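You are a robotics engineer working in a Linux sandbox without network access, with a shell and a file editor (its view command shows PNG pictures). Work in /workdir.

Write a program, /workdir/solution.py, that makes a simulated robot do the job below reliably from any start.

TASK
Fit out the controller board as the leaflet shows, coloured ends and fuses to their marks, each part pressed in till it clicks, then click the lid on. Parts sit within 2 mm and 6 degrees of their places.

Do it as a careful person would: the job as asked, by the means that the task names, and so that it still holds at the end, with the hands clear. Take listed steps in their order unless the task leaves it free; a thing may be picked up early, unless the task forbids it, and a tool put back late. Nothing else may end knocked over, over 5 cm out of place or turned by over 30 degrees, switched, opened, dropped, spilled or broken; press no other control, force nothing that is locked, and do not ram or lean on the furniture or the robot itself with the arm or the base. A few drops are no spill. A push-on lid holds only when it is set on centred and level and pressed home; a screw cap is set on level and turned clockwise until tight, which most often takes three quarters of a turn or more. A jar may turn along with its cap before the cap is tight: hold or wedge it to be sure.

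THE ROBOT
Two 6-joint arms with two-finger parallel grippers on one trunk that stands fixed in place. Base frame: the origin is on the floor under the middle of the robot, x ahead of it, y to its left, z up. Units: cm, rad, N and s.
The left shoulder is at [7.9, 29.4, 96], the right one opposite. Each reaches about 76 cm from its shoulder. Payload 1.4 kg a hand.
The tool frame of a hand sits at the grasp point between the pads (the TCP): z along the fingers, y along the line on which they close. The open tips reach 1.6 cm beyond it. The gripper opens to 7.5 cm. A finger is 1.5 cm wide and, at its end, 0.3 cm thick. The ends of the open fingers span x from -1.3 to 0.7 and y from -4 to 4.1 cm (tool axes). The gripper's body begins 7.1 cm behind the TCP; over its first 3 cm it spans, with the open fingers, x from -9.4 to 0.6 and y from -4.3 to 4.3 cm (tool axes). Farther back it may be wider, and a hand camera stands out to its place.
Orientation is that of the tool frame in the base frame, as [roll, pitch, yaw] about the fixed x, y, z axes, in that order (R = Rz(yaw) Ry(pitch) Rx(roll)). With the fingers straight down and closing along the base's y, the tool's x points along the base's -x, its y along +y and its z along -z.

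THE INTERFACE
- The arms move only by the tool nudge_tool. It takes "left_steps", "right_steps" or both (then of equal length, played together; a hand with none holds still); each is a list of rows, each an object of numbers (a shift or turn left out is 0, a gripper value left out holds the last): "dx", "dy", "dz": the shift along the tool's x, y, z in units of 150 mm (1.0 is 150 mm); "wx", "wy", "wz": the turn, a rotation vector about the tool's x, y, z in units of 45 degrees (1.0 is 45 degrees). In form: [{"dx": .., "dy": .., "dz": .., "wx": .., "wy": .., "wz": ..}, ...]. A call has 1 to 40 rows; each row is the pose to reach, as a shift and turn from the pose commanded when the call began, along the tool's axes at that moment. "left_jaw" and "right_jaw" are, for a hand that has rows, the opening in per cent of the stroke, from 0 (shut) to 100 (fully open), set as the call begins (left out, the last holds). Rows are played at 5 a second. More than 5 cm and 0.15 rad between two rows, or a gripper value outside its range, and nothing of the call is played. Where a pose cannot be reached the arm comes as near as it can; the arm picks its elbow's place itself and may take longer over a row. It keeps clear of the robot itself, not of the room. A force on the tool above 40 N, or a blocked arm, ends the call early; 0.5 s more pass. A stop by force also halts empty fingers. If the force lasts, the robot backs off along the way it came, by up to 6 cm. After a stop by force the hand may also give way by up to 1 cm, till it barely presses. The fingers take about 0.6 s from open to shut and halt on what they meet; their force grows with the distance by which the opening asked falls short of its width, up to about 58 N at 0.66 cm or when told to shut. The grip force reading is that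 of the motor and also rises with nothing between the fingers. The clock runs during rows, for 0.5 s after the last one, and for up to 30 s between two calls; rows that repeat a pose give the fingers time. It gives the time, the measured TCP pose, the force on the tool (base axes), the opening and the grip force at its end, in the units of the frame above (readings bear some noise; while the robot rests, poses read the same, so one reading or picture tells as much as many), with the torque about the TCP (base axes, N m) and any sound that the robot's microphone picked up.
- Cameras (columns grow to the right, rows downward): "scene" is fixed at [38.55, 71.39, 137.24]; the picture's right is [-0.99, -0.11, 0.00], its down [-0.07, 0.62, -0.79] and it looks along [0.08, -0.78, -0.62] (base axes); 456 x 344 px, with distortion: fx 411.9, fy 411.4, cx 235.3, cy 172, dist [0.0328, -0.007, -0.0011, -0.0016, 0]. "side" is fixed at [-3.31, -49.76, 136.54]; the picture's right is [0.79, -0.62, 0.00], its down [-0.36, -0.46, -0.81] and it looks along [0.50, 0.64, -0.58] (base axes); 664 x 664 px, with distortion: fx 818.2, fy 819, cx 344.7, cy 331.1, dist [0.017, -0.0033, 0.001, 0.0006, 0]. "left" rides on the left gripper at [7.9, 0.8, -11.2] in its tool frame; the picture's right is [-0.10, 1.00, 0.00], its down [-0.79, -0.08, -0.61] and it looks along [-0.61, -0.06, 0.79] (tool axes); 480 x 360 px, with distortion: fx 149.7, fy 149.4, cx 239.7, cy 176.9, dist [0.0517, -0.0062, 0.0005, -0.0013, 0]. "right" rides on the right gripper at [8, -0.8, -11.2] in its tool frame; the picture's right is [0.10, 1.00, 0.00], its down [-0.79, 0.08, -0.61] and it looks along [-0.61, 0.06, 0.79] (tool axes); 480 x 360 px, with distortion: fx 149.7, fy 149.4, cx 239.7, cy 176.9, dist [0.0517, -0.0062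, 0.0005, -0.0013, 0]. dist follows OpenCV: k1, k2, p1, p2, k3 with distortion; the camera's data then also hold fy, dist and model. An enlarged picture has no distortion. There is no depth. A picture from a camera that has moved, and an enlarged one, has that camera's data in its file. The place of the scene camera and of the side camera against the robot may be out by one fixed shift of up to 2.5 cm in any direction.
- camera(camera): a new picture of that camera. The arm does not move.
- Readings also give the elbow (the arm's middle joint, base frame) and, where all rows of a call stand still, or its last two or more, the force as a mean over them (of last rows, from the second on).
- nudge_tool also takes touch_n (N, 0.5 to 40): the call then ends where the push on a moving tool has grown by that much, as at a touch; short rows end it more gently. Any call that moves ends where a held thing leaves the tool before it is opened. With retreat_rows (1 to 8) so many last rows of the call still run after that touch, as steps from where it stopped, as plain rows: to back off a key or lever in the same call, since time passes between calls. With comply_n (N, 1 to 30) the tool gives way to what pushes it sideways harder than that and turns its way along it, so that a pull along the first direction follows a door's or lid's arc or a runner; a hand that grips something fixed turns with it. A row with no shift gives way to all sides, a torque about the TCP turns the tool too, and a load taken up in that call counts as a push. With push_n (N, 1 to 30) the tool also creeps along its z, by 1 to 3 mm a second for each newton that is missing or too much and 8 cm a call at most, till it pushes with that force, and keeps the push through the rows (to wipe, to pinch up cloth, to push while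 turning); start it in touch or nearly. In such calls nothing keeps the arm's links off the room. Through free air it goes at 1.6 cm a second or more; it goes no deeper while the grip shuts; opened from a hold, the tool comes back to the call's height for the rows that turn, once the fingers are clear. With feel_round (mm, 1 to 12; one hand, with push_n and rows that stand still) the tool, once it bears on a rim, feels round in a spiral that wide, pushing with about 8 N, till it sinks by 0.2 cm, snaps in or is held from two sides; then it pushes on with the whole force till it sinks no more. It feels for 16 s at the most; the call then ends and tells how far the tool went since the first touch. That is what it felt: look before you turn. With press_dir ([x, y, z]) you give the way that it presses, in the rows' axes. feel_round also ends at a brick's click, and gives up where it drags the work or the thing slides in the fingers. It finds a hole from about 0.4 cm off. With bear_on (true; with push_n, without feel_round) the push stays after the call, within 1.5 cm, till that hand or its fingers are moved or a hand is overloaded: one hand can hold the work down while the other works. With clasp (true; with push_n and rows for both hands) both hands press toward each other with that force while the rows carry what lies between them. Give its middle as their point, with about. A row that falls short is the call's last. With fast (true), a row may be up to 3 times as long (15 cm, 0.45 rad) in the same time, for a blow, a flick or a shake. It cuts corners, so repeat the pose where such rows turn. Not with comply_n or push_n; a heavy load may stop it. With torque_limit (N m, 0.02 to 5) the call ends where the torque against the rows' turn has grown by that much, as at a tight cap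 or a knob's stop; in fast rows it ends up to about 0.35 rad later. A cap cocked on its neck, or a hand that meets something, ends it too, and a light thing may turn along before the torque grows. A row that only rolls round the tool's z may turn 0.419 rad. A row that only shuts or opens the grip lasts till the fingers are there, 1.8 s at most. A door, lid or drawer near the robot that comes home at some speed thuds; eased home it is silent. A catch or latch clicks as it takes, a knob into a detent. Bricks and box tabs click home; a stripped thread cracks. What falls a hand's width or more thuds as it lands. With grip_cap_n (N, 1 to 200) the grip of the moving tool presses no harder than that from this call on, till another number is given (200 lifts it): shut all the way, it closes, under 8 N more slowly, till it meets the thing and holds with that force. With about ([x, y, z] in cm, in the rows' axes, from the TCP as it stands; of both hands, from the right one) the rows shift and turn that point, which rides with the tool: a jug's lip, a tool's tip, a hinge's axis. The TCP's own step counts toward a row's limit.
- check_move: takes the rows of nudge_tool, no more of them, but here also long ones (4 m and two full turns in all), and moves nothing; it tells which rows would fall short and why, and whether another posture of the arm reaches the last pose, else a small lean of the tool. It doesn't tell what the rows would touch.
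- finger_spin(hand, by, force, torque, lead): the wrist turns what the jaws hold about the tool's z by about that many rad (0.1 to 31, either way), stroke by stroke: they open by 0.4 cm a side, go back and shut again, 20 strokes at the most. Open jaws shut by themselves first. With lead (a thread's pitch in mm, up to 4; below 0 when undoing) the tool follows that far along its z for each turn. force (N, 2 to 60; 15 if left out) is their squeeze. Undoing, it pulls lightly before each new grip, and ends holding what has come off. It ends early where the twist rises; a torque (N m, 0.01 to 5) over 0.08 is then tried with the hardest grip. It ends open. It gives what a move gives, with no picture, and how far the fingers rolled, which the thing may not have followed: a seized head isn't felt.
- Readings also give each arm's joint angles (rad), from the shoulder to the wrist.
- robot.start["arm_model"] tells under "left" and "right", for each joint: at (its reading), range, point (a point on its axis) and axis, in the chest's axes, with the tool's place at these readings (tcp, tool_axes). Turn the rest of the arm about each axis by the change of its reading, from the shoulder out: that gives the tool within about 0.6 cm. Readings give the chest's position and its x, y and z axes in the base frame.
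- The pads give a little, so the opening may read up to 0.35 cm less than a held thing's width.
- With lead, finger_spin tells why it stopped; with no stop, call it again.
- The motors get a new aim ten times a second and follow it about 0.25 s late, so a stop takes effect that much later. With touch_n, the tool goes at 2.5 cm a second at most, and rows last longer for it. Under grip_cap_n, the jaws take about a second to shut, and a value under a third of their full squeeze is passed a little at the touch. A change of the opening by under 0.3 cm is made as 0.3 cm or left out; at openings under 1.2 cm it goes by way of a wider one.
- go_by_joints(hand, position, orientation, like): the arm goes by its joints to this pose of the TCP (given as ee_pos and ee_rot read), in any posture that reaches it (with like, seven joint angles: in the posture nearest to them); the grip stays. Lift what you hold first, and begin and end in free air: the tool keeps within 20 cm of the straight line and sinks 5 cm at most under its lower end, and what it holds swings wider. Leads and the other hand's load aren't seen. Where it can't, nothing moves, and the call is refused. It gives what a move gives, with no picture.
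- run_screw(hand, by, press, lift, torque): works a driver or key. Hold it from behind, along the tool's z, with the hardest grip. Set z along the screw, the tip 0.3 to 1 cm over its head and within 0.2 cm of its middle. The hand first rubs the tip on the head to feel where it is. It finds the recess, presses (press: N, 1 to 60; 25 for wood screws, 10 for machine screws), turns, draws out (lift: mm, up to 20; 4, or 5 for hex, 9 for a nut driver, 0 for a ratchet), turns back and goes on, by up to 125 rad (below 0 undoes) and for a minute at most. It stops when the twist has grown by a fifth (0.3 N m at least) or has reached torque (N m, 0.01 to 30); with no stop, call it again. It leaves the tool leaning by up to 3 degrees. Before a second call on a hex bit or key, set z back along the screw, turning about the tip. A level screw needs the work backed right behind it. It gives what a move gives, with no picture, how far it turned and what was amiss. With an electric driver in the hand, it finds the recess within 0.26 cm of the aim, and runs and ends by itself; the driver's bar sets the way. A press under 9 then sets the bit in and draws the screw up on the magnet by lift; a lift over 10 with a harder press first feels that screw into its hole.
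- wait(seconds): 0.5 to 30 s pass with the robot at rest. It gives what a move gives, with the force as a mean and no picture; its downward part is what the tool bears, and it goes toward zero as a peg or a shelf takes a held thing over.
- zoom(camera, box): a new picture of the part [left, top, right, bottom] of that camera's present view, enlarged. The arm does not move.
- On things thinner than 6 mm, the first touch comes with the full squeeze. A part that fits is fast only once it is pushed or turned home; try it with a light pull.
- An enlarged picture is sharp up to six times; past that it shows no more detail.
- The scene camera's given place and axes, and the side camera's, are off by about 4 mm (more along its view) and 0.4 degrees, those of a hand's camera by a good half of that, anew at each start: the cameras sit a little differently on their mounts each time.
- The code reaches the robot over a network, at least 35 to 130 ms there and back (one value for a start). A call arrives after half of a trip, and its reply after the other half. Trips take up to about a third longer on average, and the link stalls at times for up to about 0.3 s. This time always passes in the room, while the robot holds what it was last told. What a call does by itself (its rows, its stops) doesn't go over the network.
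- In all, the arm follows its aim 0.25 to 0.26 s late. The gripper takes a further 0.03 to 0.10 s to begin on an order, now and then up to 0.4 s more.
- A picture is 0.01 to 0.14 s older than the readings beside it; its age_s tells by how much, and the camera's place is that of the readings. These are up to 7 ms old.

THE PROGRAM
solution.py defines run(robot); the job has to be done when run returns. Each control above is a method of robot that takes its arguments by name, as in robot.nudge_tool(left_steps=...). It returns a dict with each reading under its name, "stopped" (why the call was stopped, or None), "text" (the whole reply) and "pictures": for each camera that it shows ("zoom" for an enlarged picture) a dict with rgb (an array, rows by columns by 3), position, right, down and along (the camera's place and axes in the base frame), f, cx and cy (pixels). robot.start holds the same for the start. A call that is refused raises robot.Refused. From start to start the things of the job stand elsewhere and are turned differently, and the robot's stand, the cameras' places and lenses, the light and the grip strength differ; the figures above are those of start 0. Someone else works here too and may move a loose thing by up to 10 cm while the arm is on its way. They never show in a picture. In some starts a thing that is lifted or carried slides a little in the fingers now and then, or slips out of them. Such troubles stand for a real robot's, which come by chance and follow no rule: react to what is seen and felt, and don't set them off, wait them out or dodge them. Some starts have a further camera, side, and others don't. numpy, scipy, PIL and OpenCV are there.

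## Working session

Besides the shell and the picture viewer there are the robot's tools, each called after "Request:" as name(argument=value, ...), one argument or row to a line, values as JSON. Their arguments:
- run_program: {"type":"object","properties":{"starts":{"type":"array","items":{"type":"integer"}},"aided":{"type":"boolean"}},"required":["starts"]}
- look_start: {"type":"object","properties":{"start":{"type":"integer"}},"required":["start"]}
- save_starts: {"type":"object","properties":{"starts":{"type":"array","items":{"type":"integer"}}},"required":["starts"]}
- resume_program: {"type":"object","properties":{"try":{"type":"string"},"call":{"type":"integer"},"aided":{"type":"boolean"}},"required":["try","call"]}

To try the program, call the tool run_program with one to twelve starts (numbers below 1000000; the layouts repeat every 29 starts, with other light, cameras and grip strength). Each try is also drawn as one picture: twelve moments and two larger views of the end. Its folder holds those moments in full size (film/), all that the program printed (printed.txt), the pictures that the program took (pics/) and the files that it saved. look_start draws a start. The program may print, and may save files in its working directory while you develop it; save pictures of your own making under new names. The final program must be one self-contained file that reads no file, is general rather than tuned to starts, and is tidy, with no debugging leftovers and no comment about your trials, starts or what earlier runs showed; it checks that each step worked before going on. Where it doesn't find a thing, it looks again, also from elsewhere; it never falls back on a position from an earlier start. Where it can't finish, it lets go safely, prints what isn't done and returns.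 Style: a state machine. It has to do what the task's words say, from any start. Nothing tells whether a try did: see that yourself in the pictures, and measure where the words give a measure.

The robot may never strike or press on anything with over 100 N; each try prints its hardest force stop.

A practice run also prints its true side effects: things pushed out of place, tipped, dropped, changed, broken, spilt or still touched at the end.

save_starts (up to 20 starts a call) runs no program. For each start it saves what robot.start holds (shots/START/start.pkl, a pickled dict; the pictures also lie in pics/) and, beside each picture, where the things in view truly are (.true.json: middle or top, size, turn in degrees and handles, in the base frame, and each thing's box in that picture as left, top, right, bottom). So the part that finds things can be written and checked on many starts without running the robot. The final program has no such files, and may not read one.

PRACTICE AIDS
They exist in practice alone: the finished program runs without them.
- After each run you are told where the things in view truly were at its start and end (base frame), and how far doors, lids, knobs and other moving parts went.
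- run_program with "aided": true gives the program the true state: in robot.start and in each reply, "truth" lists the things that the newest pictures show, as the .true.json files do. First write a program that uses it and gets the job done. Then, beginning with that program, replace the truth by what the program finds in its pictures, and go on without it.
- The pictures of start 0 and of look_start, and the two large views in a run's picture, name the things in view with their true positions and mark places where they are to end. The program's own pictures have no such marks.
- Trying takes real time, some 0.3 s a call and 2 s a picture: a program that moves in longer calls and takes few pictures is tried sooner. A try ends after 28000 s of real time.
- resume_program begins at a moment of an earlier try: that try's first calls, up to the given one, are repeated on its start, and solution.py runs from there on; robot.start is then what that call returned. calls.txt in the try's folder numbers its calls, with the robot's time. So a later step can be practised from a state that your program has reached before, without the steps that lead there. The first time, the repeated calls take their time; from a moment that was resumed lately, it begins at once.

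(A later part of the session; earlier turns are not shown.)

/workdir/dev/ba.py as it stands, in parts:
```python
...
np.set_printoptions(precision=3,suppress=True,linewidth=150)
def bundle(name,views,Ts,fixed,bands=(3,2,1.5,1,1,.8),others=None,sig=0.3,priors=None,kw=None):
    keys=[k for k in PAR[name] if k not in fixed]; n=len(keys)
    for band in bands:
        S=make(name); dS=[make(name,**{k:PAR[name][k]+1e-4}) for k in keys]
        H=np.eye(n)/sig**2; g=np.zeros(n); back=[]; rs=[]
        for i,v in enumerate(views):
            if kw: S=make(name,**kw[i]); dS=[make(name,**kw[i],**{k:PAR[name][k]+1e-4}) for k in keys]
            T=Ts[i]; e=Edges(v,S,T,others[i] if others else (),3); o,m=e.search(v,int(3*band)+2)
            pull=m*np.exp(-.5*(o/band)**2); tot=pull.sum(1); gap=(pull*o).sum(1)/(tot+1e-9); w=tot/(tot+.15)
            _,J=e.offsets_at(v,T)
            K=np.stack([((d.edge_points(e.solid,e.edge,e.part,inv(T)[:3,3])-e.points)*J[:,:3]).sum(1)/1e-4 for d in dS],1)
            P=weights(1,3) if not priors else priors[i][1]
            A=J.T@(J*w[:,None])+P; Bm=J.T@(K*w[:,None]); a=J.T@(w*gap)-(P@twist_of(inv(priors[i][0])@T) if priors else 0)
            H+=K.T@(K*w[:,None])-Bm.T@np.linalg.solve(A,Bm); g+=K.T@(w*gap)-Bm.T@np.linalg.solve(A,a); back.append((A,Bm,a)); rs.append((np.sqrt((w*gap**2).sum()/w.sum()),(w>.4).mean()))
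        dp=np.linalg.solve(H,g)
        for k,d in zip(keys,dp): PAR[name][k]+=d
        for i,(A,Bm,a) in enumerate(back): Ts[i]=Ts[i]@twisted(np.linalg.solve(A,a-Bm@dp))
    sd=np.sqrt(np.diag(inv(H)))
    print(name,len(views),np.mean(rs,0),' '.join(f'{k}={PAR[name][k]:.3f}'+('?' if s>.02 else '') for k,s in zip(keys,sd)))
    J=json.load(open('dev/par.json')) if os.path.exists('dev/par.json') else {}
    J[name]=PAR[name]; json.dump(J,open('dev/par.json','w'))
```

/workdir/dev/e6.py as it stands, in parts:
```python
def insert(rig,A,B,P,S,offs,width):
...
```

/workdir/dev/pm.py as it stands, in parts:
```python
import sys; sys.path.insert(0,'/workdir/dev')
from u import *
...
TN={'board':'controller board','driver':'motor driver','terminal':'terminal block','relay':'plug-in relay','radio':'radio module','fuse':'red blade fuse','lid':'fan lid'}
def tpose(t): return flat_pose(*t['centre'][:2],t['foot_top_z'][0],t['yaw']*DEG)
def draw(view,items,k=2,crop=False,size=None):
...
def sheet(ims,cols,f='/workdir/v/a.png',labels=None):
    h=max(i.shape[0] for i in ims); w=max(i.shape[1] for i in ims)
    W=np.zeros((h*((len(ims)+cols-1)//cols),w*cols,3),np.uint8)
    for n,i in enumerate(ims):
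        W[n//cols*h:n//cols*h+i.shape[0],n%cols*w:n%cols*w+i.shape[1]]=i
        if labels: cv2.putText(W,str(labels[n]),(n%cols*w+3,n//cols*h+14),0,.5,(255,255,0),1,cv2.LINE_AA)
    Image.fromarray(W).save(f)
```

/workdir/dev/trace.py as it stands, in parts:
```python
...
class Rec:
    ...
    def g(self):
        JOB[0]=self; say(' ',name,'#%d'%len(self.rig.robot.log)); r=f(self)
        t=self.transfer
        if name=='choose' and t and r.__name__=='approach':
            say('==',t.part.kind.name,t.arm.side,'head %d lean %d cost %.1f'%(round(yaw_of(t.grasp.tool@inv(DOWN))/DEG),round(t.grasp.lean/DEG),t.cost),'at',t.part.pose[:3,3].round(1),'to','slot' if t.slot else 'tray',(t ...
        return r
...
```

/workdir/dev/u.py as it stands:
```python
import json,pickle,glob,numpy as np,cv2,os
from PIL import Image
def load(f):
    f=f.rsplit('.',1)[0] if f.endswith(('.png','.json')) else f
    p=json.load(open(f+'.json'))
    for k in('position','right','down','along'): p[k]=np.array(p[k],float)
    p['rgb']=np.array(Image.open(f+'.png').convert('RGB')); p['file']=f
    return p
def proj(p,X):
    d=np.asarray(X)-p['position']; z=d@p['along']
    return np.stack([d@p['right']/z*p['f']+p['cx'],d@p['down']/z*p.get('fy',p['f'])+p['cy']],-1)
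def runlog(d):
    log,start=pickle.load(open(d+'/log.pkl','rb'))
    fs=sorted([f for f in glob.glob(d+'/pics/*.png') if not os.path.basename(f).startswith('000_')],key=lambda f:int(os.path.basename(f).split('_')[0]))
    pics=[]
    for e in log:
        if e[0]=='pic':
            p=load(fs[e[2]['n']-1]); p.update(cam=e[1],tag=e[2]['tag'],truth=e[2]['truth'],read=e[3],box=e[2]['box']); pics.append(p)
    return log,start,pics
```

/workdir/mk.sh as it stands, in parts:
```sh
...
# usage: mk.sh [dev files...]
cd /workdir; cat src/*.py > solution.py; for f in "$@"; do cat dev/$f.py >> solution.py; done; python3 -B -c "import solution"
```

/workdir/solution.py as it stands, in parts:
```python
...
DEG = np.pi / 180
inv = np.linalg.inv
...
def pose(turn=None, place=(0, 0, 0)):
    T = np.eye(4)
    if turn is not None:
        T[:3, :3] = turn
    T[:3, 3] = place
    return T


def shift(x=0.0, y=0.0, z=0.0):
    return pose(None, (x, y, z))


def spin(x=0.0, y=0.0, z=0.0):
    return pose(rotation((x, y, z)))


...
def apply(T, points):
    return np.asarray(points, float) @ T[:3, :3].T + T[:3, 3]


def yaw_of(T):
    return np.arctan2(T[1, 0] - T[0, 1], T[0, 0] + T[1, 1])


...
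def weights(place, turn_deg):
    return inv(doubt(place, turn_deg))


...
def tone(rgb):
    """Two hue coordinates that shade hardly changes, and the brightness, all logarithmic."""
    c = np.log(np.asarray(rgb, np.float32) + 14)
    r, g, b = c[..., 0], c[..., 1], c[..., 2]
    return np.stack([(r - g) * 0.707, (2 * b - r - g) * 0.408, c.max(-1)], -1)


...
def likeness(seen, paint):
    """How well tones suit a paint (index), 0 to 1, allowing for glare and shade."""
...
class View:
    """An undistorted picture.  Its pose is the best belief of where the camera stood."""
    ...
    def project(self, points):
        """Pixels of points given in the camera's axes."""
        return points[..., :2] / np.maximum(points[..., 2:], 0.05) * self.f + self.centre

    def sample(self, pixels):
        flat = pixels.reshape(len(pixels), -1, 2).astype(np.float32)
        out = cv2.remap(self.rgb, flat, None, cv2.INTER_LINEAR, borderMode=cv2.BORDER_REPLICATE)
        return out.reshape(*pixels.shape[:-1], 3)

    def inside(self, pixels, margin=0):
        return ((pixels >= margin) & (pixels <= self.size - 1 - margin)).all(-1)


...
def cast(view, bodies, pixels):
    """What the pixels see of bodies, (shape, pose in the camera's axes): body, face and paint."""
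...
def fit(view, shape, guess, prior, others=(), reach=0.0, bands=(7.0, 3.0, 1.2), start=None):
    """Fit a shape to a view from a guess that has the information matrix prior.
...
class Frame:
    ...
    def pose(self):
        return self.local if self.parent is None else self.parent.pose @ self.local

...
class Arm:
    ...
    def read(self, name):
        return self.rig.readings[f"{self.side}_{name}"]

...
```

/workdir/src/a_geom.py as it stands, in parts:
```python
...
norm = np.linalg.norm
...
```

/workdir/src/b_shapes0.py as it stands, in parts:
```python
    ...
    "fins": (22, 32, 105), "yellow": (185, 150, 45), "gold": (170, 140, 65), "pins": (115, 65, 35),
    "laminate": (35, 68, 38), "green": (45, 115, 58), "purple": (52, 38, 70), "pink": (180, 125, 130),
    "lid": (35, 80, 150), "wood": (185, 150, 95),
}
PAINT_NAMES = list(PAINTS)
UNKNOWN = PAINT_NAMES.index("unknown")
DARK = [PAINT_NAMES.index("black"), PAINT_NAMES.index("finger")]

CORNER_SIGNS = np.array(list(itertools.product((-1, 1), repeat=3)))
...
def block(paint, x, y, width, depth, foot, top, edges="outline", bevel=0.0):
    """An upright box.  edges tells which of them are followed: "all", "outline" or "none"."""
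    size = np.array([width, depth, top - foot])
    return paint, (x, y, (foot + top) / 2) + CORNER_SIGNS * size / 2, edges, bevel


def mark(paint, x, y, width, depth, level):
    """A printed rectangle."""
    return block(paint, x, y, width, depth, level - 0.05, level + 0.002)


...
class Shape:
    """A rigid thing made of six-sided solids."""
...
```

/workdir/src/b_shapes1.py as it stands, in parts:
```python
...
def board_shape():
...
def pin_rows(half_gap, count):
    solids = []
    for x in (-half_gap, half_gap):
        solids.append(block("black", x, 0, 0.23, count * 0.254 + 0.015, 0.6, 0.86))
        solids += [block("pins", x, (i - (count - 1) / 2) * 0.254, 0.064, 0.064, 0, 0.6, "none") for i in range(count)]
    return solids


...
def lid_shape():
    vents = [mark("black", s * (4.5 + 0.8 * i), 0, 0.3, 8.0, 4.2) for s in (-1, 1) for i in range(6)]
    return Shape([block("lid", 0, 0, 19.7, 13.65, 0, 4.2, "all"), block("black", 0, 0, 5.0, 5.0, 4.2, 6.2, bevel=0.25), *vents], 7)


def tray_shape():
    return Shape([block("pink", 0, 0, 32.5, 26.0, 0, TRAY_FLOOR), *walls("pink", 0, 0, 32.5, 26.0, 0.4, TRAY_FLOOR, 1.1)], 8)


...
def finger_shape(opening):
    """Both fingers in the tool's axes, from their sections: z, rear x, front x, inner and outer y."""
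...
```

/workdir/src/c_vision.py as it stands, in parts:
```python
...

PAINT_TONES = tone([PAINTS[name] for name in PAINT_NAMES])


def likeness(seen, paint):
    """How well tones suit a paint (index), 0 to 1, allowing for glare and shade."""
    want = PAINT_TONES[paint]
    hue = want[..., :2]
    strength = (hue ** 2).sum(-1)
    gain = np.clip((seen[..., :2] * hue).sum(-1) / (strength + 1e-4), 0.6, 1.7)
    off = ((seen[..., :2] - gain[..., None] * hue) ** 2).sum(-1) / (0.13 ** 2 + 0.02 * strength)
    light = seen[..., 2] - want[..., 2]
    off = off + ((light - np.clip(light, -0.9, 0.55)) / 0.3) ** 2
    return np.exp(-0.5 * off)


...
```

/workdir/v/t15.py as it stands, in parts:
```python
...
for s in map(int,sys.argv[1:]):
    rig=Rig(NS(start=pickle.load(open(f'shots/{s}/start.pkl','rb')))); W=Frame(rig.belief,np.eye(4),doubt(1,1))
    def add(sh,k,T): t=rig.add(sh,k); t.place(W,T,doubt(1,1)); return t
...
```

View /workdir/v/b.png

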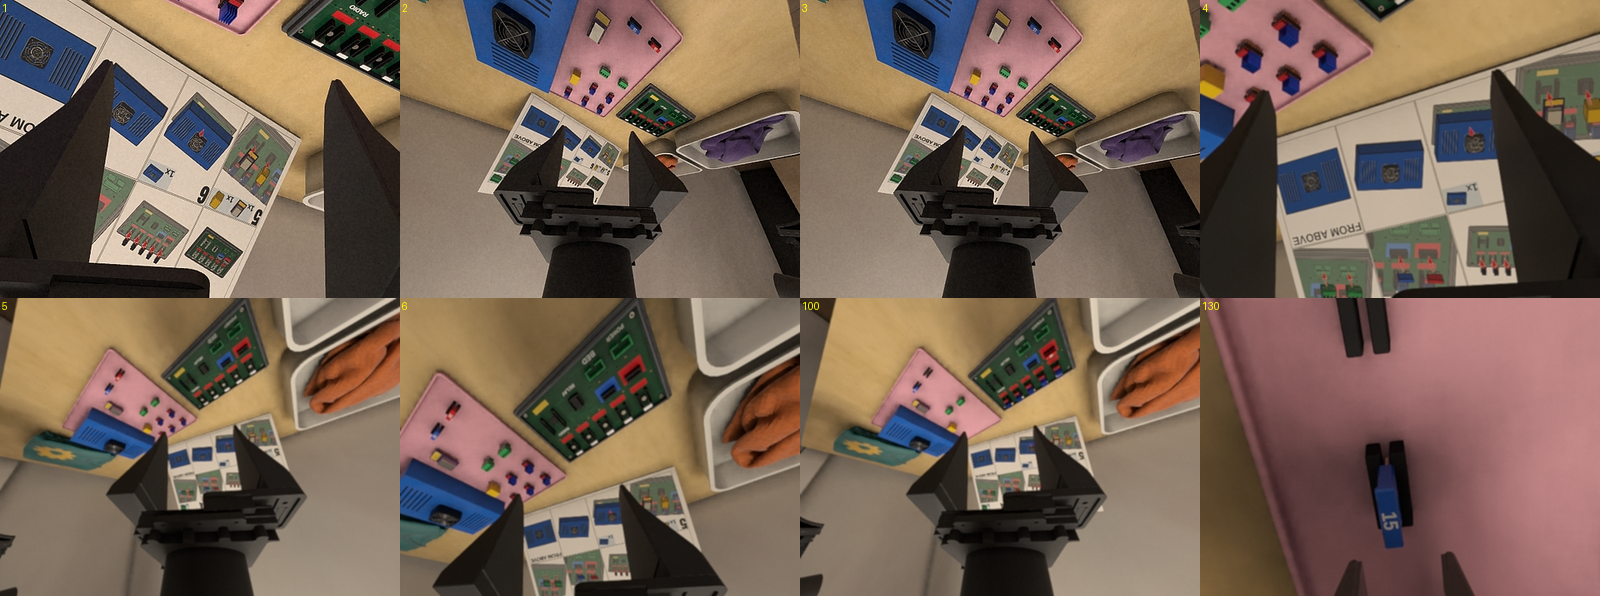

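View /workdir/v/a.png

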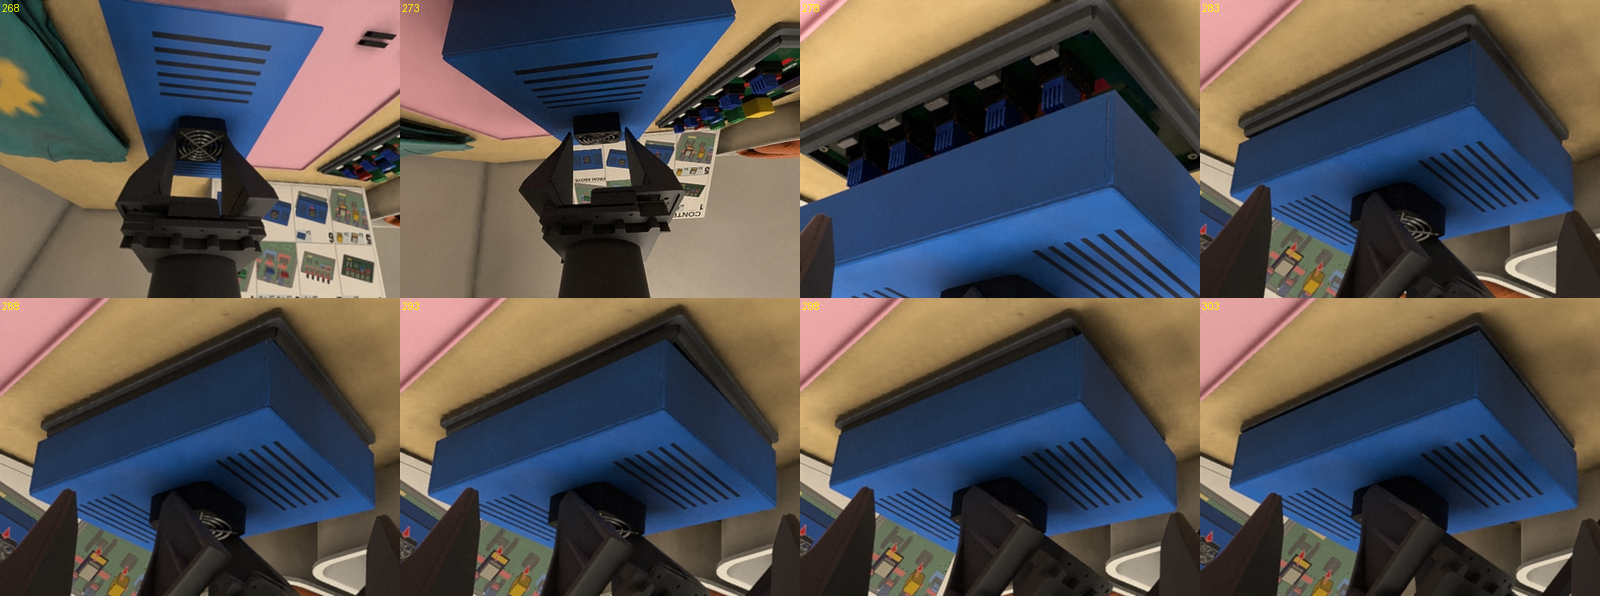

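```bash
cd /workdir && cat > src/c_wseek.py <<'EOF'
class Patch(View):
    """A square of the table from a view, redrawn as if that camera had looked straight down.

    It tells how much better each paint explains a pixel than the table and the known bodies do.
    """

    def __init__(self, view, middle, half, cell, bodies=()):
        self.pose, self.cell = pose(np.diag([1.0, -1.0, -1.0]), view.pose[:3, 3]), cell
        below = apply(inv(self.pose), middle)
        count = int(2 * half / cell)
        self.f, self.centre = below[2] / cell, (count - 1) / 2 - below[:2] / cell
        source = view.project(apply(inv(view.pose), self.ground(pixel_grid(2 * count) / 2 - 0.25)))
        self.rgb = cv2.resize(view.sample(source), (count, count), interpolation=cv2.INTER_AREA)
        self.tones = tone(self.rgb)
        expected = cast(view, bodies, source[::2, ::2].reshape(-1, 2))[2].reshape(count, count)
        brush = np.ones((int(1.0 / cell) | 1,) * 2)
        near = {paint: cv2.dilate(np.uint8(expected == paint), brush) for paint in set(expected.flat) - {UNKNOWN}}
        self.shown = view.inside(source[::2, ::2]) & (near.get(PAINT_NAMES.index("finger"), 0) == 0)
        self.usual = np.max([likeness(self.tones, PAINT_NAMES.index("wood")),
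                             *(where * likeness(self.tones, paint) for paint, where in near.items())], 0)
        self.gains = {}

    def ground(self, pixels):
        flat = (pixels - self.centre) * self.cell
        return apply(self.pose, np.concatenate([flat, np.full_like(flat[..., :1], self.f * self.cell)], -1))

    def gain(self, paint):
        if paint not in self.gains:
            odds = (0.1 + likeness(self.tones, paint)) / (0.1 + self.usual)
            self.gains[paint] = np.float32(self.shown * np.log(odds) / np.log(11))
        return self.gains[paint]

    def hints(self, shape, most):
        """Pixels around which a shape's colours gather."""
        paints = set(shape.paints[shape.tracked[:, 0]]) - set(NEUTRAL)
        radius = np.sqrt(np.prod((shape.high - shape.low)[:2])) / self.cell / 2
        heat = cv2.GaussianBlur(np.max([self.gain(paint) for paint in paints], 0).clip(0), (0, 0), 0.6 * radius)
        peaks = (heat == cv2.dilate(heat, np.ones((int(2 * radius) | 1,) * 2))) & (heat > 0.2)
        return np.argwhere(peaks)[np.argsort(-heat[peaks])[:most], ::-1]

    def match(self, shape, rest, pixel):
        """Slide a shape, lying as rest, around a pixel: the area (cm2) and share that it explains, and where."""
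        middle = apply(rest, (shape.low + shape.high) / 2)
        eye = self.pose[:3, 3]
        ray = self.ground(pixel) - eye
        T = shift(*(eye + ray * (middle[2] - eye[2]) / ray[2] - middle)[:2]) @ rest
        outline = self.project(apply(inv(self.pose) @ T, shape.corners)).reshape(-1, 2)
        count = int(np.ptp(outline, axis=0).max()) + 2
        slack = count // 4 + 1
        corner = np.floor(outline.min(0))
        paints = cast(self, [(shape, inv(self.pose) @ T)], corner + pixel_grid(count).reshape(-1, 2))[2].reshape(count, count)
        total = np.zeros((2 * slack + 1,) * 2)
        for paint in set(paints.flat) - {UNKNOWN}:
            window = cv2.getRectSubPix(self.gain(paint), (count + 2 * slack,) * 2, tuple(corner + (count - 1) / 2))
            total += cv2.matchTemplate(window, np.float32(paints == paint), cv2.TM_CCORR)
        down, right = np.subtract(np.unravel_index(total.argmax(), total.shape), slack) * self.cell
        return Match(total.max() * self.cell ** 2, total.max() / max((paints != UNKNOWN).sum(), 1), shift(right, -down) @ T)

    def seek(self, shape, rests, step, most):
        """The best match at each hint, over the ways to lie and over turns by step, best first."""
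        found = []
        for pixel in self.hints(shape, most):
            best = max((self.match(shape, spin(z=yaw) @ rest, pixel)
                        for rest in rests for yaw in np.arange(0, 2 * np.pi, step)), key=lambda m: m.area)
            for fine in (step / 3, step / 9):
                pixel = self.project(apply(inv(self.pose) @ best.pose, (shape.low + shape.high) / 2))
                best = max((self.match(shape, spin(z=yaw) @ best.pose, pixel) for yaw in (-fine, 0, fine)), key=lambda m: m.area)
            found.append(best)
        return sorted(found, key=lambda m: -m.area)


Match = collections.namedtuple("Match", "area share pose")


def pixel_grid(count):
    return np.stack(np.meshgrid(np.arange(count), np.arange(count)), -1).astype(float)


EOF
python3 - <<'EOF'
p='src/b_shapes0.py'; s=open(p).read()
s=s.replace('''DARK = [PAINT_NAMES.index("black"), PAINT_NAMES.index("finger")]
''','''DARK = [PAINT_NAMES.index(name) for name in ("black", "finger")]
NEUTRAL = DARK + [PAINT_NAMES.index(name) for name in ("grey", "white", "metal")]
'''); open(p,'w').write(s)
p='src/b_shapes1.py'; s=open(p).read()
s=s.replace('''    solids = []
    for sign in (-1, 1):
        for near''','''    solids = [block("finger", -4.4, 0, 10.0, 8.6, -10.1, -7.1, "none")]
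    for sign in (-1, 1):
        for near'''); open(p,'w').write(s)
EOF
cat > dev/lib.py <<'EOF'
import sys,glob,os,json,pickle,time
sys.path.insert(0,'/workdir/dev')
from u import load
from PIL import Image
from types import SimpleNamespace as NS
exec(compile(''.join(open(f).read() for f in sorted(glob.glob('/workdir/src/*.py'))),'solution.py','exec'))
np.set_printoptions(precision=2,suppress=True,linewidth=200)
_s=open('/workdir/dev/pm.py').read(); exec(_s[_s.index('def tpose'):])
def pics(d): return sorted([f for f in glob.glob(d+'/pics/*.png') if not os.path.basename(f).startswith('000_')],key=lambda f:int(os.path.basename(f).split('_')[0]))
LAY=pickle.load(open('/workdir/dev/layouts.pkl','rb'))
def xyy(T): return '(%.1f %.1f %.2f %.0f)'%(*T[:3,3],yaw_of(T)/DEG)
EOF
cat > v/t16.py <<'EOF'
import sys; sys.path.insert(0,'/workdir/dev')
from lib import *
ims=[];lab=[]
for s in(3,5,13):
    fs=pics(f'runs/011_start{s}')
    for i in(1,4):
        v=View(load(fs[i])); t0=time.time(); P=Patch(v,(47,0,75),48,.5,[(finger_shape(7.5),inv(pose(np.array([[-.1,1,0],[-.79,-.08,-.61],[-.61,-.06,.79]]).T,(7.9,.8,-11.2))))]); items=[]; o=''
        for n,sh,z in(('controller board',board_shape(),74),('fan lid',lid_shape(),74.4),('antistatic tray',tray_shape(),74)):
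            ms=P.seek(sh,[shift(z=z)],15*DEG,3); m=ms[0]
            f=fit(v,sh,inv(v.pose)@m.pose,weights(1.5,4),(),1.5,(7,4,2,1.2)); items.append((sh,f.T,()))
            o+=' | %s %s %s fit %.2f/%d'%(xyy(m.pose),xyy(tpose([t for t in LAY[s] if t['name']==n][0])),' '.join('%.0f:%.2f'%m[:2] for m in ms),f.share,f.count)
        print(s,i,'%.1fs'%(time.time()-t0),o); ims.append(draw(v,items,2,size=640))
sheet(ims,3)
EOF
python3 v/t16.py
```

```text
3 1 0.9s  | (44.3 8.8 74.00 -90) (45.7 10.8 74.00 -87) 68:0.24 17:0.06 12:0.04 fit 0.89/70 | (40.1 -26.7 74.40 0) (44.2 -26.0 74.40 2) 143:0.40 11:0.03 -7:-0.02 fit 0.86/74 | (36.9 61.8 74.00 102) (43.8 -17.8 74.00 -88) 286:0.31 fit 0.56/24Traceback (most recent call last):
  File "/workdir/v/t16.py", line 9, in <module>
    ms=P.seek(sh,[shift(z=z)],15*DEG,3); m=ms[0]
                                           ~~^^^
IndexError: list index out of range
```

View /workdir/v/a.png

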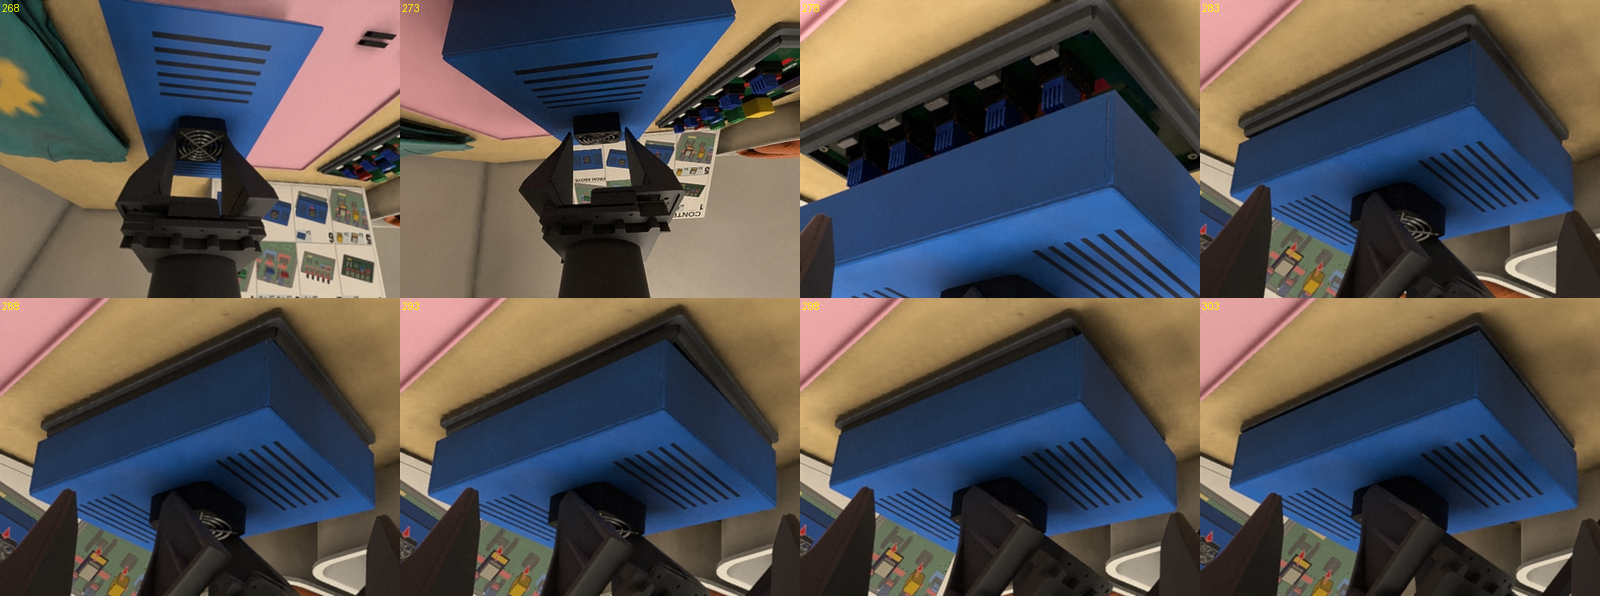

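```bash
cd /workdir && cat > v/t17.py <<'EOF'
import sys; sys.path.insert(0,'/workdir/dev')
from lib import *
R=[]; ims=[]
for s in range(29):
    st=pickle.load(open(f'shots/{s}/start.pkl','rb'))
    for c in('left','right'):
        v=View(st['pictures'][c]); g=lambda n:tpose([t for t in LAY[s] if t['name']==n][0])
        lid=g('fan lid'); tray=lid@shift(0,8.3,-.4)@spin(z=-np.pi/2)
        tool=pose(Rotation.from_euler('xyz',st[c+'_ee_rot']).as_matrix(),st[c+'_ee_pos']); E=inv(v.pose)
        px=np.stack(np.meshgrid(np.arange(0,480,2),np.arange(0,360,2)),-1).reshape(-1,2).astype(float)
        wood=Shape([block('wood',40,0,30,70,73,74)])
        pt=cast(v,[(finger_shape(7.5),E@tool),(Shape([block('unknown',-4.4,0,10,12,-18,-7.5)]),E@tool),(lid_shape(),E@lid),(tray_shape(),E@tray),(board_shape(),E@g('controller board')),(wood,E)],px)[2]
        t=tone(v.rgb[::2,::2].reshape(-1,3))
        R.append([np.median(t[pt==PAINT_NAMES.index(n)],0) if (pt==PAINT_NAMES.index(n)).sum()>60 else [np.nan]*3 for n in('pink','wood','lid','finger')])
        if c=='right' and s<24: ims.append(cv2.resize(v.rgb.astype(np.uint8),(240,180),interpolation=cv2.INTER_AREA))
R=np.array(R)
for q in(0,10,50,90,100): print(q,*np.nanpercentile(R,q,0))
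print([PAINT_TONES[PAINT_NAMES.index(n)] for n in('pink','wood','lid','finger')])
sheet(ims,6)
EOF
python3 v/t17.py
```

```text
0 [ 0.15 -0.26  4.97] [ 0.07 -0.43  4.74] [-0.4   0.19  4.58] [ 0.   -0.18  3.75]
10 [ 0.2  -0.17  5.16] [ 0.11 -0.4   4.91] [-0.35  0.45  4.78] [ 0.04 -0.14  3.87]
50 [ 0.23 -0.13  5.25] [ 0.14 -0.36  5.15] [-0.3   0.54  4.94] [ 0.06 -0.12  3.98]
90 [ 0.25 -0.09  5.4 ] [ 0.16 -0.32  5.26] [-0.18  0.6   5.1 ] [ 0.08 -0.08  4.11]
100 [ 0.28 -0.05  5.49] [ 0.18 -0.27  5.33] [0.05 0.65 5.19] [ 0.11 -0.03  4.26]
[array([ 0.24, -0.11,  5.27], dtype=float32), array([ 0.14, -0.41,  5.29], dtype=float32), array([-0.46,  0.72,  5.1 ], dtype=float32), array([ 0.04, -0.08,  3.91], dtype=float32)]
```

View /workdir/v/a.png

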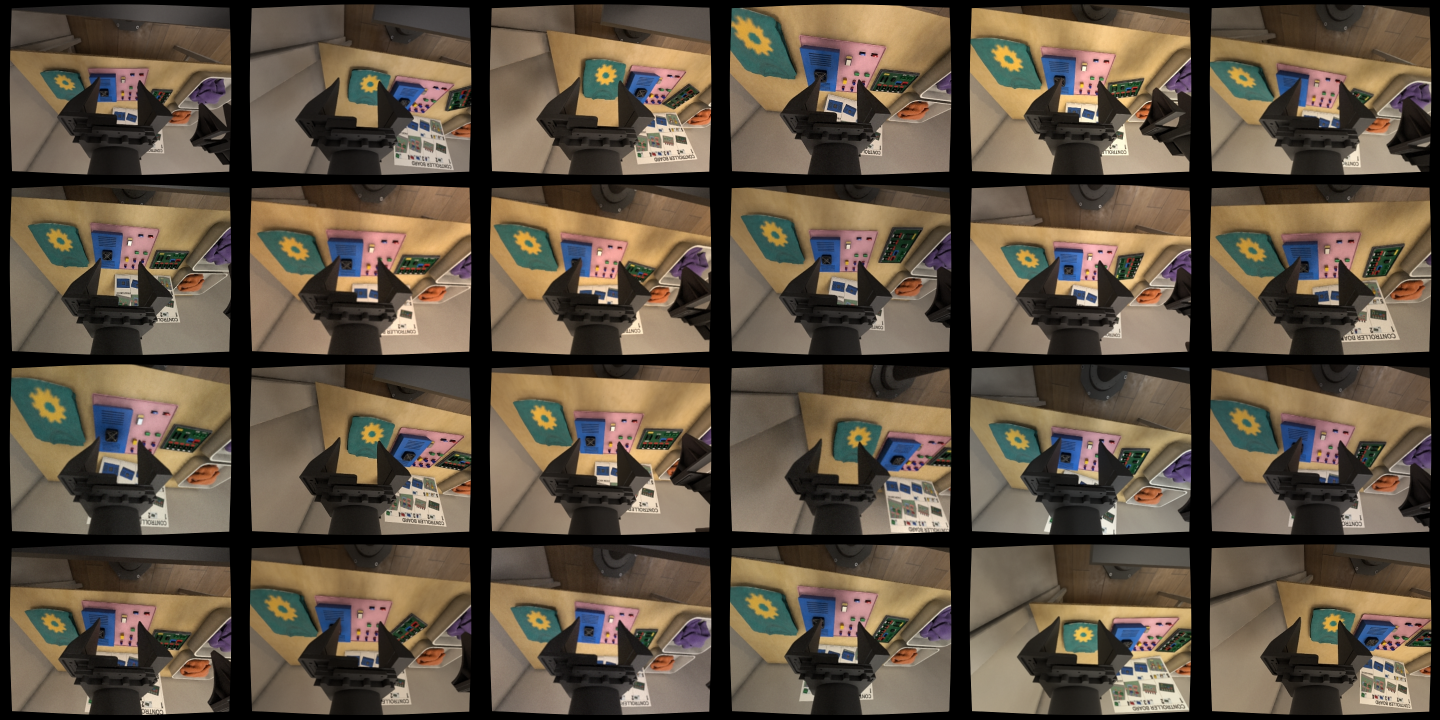

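```bash
cd /workdir && python3 - <<'EOF'
p='src/c_vision.py'; s=open(p).read()
s=s.replace('''for name in PAINT_NAMES])
''','''for name in PAINT_NAMES])
MATT = np.isin(PAINT_NAMES, ("pink", "wood"))
''',1)
s=s.replace('''(strength + 1e-4), 0.6, 1.7)
    off = ((seen[..., :2] - gain[..., None] * hue) ** 2).sum(-1) / (0.13 ** 2 + 0.02 * strength)''','''(strength + 1e-4), np.where(MATT[paint], 0.9, 0.6), 1.7)
    off = ((seen[..., :2] - gain[..., None] * hue) ** 2).sum(-1) / (np.where(MATT[paint], 0.05, 0.13) ** 2 + 0.02 * strength)''')
open(p,'w').write(s)
p='src/b_shapes0.py'; s=open(p).read()
s=s.replace('"pink": (180, 125, 130)','"pink": (178, 125, 126)').replace('"wood": (185, 150, 95)','"wood": (172, 139, 94)').replace('"lid": (35, 80, 150)','"lid": (38, 76, 140)'); open(p,'w').write(s)
EOF
python3 v/t16.py
```

```text
3 1 0.9s  | (44.3 8.8 74.00 -90) (45.7 10.8 74.00 -87) 127:0.44 89:0.31 33:0.12 fit 0.89/70 | (40.1 -26.2 74.40 2) (44.2 -26.0 74.40 2) 158:0.44 140:0.30 139:0.30 fit 0.86/74 | (35.9 -16.1 74.00 -2) (43.8 -17.8 74.00 -88) 277:0.33 fit 0.51/29
3 4 0.9s  | (44.8 10.2 74.00 -85) (45.7 10.8 74.00 -87) 169:0.61 114:0.36 44:0.15 fit 0.87/146 | (44.0 -28.8 74.40 15) (44.2 -26.0 74.40 2) 384:0.78 189:0.35 fit 0.58/41 | (42.9 -18.7 74.00 93) (43.8 -17.8 74.00 -88) 374:0.43 fit 0.66/33
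5 1 0.9s  | (82.4 8.8 74.00 180) (56.0 10.5 74.00 168) 129:0.40 83:0.26 43:0.16 fit 0.64/7 | (48.6 -25.2 74.40 -5) (49.7 -25.7 74.40 -3) 284:0.75 136:0.25 124:0.24 fit 0.74/76 | (49.6 -17.1 74.00 85) (50.2 -17.4 74.00 -93) 346:0.40 fit 0.60/40
5 4 0.9s  | (56.8 9.2 74.00 170) (56.0 10.5 74.00 168) 177:0.63 104:0.31 103:0.33 fit 0.78/80 | (91.0 -18.5 74.40 87) (49.7 -25.7 74.40 -3) 374:0.62 238:0.47 fit 0.19/4 | (52.1 -19.7 74.00 88) (50.2 -17.4 74.00 -93) 367:0.42 fit 0.68/28
13 1 0.9s  | (46.3 22.3 74.00 -97) (44.2 21.2 74.00 -91) 169:0.57 116:0.36 36:0.13 fit 0.77/36 | (40.2 -16.1 74.40 0) (42.1 -16.4 74.40 3) 254:0.73 150:0.29 124:0.26 fit 0.76/183 | (40.4 -7.4 74.00 87) (41.7 -8.1 74.00 -87) 304:0.36 fit 0.66/56
13 4 0.8s  | (44.3 20.3 74.00 -88) (44.2 21.2 74.00 -91) 149:0.54 135:0.45 94:0.29 fit 0.98/187 | (43.7 -18.2 74.40 8) (42.1 -16.4 74.40 3) 325:0.72 199:0.37 fit 0.88/58 | (42.9 -9.0 74.00 95) (41.7 -8.1 74.00 -87) 405:0.47 fit 0.74/46
```

View /workdir/v/a.png

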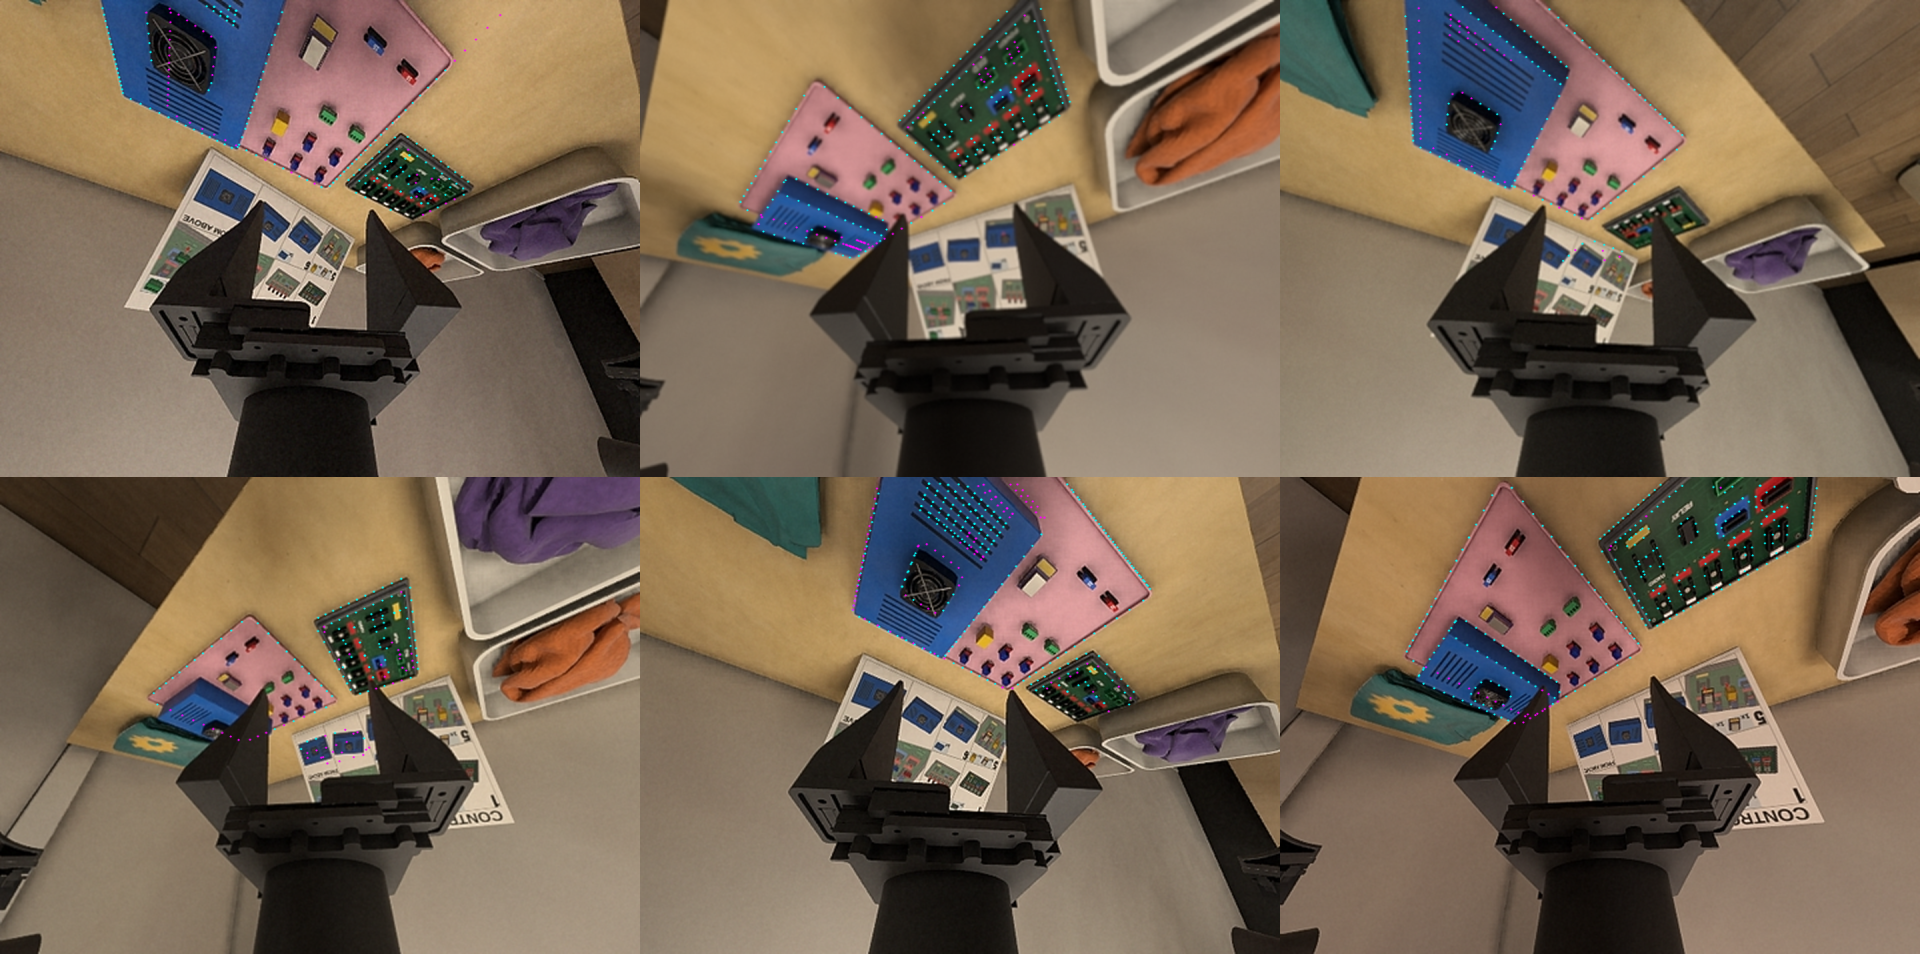

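```bash
cd /workdir && cat > v/t18.py <<'EOF'
import sys; sys.path.insert(0,'/workdir/dev')
from lib import *
PAR={'lid':dict(W=19.7,L=13.7,top=4.3,fw=5.0,fz=6.3,v0=3.7,vp=.8,vw=.3,vl=8.,c=.03,fc=.25,r=0.03)}
def lid(p):
    S=[block('lid',0,0,p.W,p.L,0,p.top,'outline',p.c),block('black',0,0,p.fw,p.fw,p.top,p.fz,bevel=p.fc)]+[mark('black',s*(p.v0+i*p.vp),0,p.vw,p.vl,p.top+p.r) for s in(-1,1) for i in range(6)]
    return Shape(S,7)
def make(n,**k): return globals()[n](NS(**{**PAR[n],**k}))
s=open('dev/ba.py').read(); exec(s[s.index('def bundle'):s.index('    J=json')])
M=inv(pose(np.array([[0,1,0],[-.79,0,-.61],[-.61,0,.79]]).T,(7.9,0,-11.2)))
V=[];Ts=[];ims=[]
plain=Shape([block('lid',0,0,19.7,13.7,0,4.3),block('black',0,0,5,5,4.3,6.3,bevel=.25)],7)
for s,rng in((5,range(255,308)),(13,range(190,240)),(3,[2]),(13,[2]),(5,[2])):
    fs=pics(f'runs/011_start{s}')
    for i in rng:
        if i>=len(fs): continue
        v=View(load(fs[i]))
        if likeness(tone(v.rgb),PAINT_NAMES.index('lid')).mean()<.05: continue
        if V and norm(V[-1].pose[:3,3]-v.pose[:3,3])<.3 and i%6: continue
        c=v.pose[:3,3]+15*v.pose[:3,2]; c[2]=77
        ms=Patch(v,c,30,.5).seek(plain,[shift(z=74.6)],15*DEG,1)
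        if not ms: continue
        f=fit(v,plain,inv(v.pose)@ms[0].pose,weights(1.5,4),(),2,(14,10,7,4,2))
        f=fit(v,make('lid'),f.T,weights(1.5,4),(),0,(4,3,2))
        print(s,i+1,'%.2f'%f.share,f.count,end=' | ')
        if f.share>.45 and f.count>60: V.append(v); Ts.append(f.T)
bundle('lid',V,Ts,['W','c'])
for v,T in list(zip(V,Ts))[::max(1,len(V)//8)][:9]: ims.append(draw(v,[(make('lid'),T,())],2,size=640))
sheet(ims,3)
EOF
python3 v/t18.py
```

```text
5 264 0.84 317 | 5 265 0.83 368 | 5 266 0.82 341 | 5 267 0.82 344 | 5 268 0.40 140 | 5 269 0.14 73 | 5 270 0.80 417 | 5 271 0.80 276 | 5 272 0.62 192 | 5 273 0.62 186 | 5 274 0.60 181 | 5 277 0.50 41 | 5 278 0.09 24 | 5 279 0.06 25 | 5 280 0.60 291 | 5 283 0.60 292 | 5 289 0.61 273 | 5 295 0.60 271 | 5 301 0.57 288 | 5 307 0.62 325 | 13 191 0.66 303 | 13 193 0.66 300 | 13 199 0.64 302 | 13 205 0.66 307 | 13 211 0.66 305 | 13 217 0.69 307 | 13 223 0.63 288 | 13 229 0.63 288 | 13 235 0.64 297 | 3 3 0.20 9 | 13 3 0.70 154 | lid 25 [0.25 0.7 ] L=13.753 top=4.264 fw=4.551 fz=6.336 v0=3.688 vp=0.801 vw=0.264 vl=8.015? fc=-0.146 r=0.067
```

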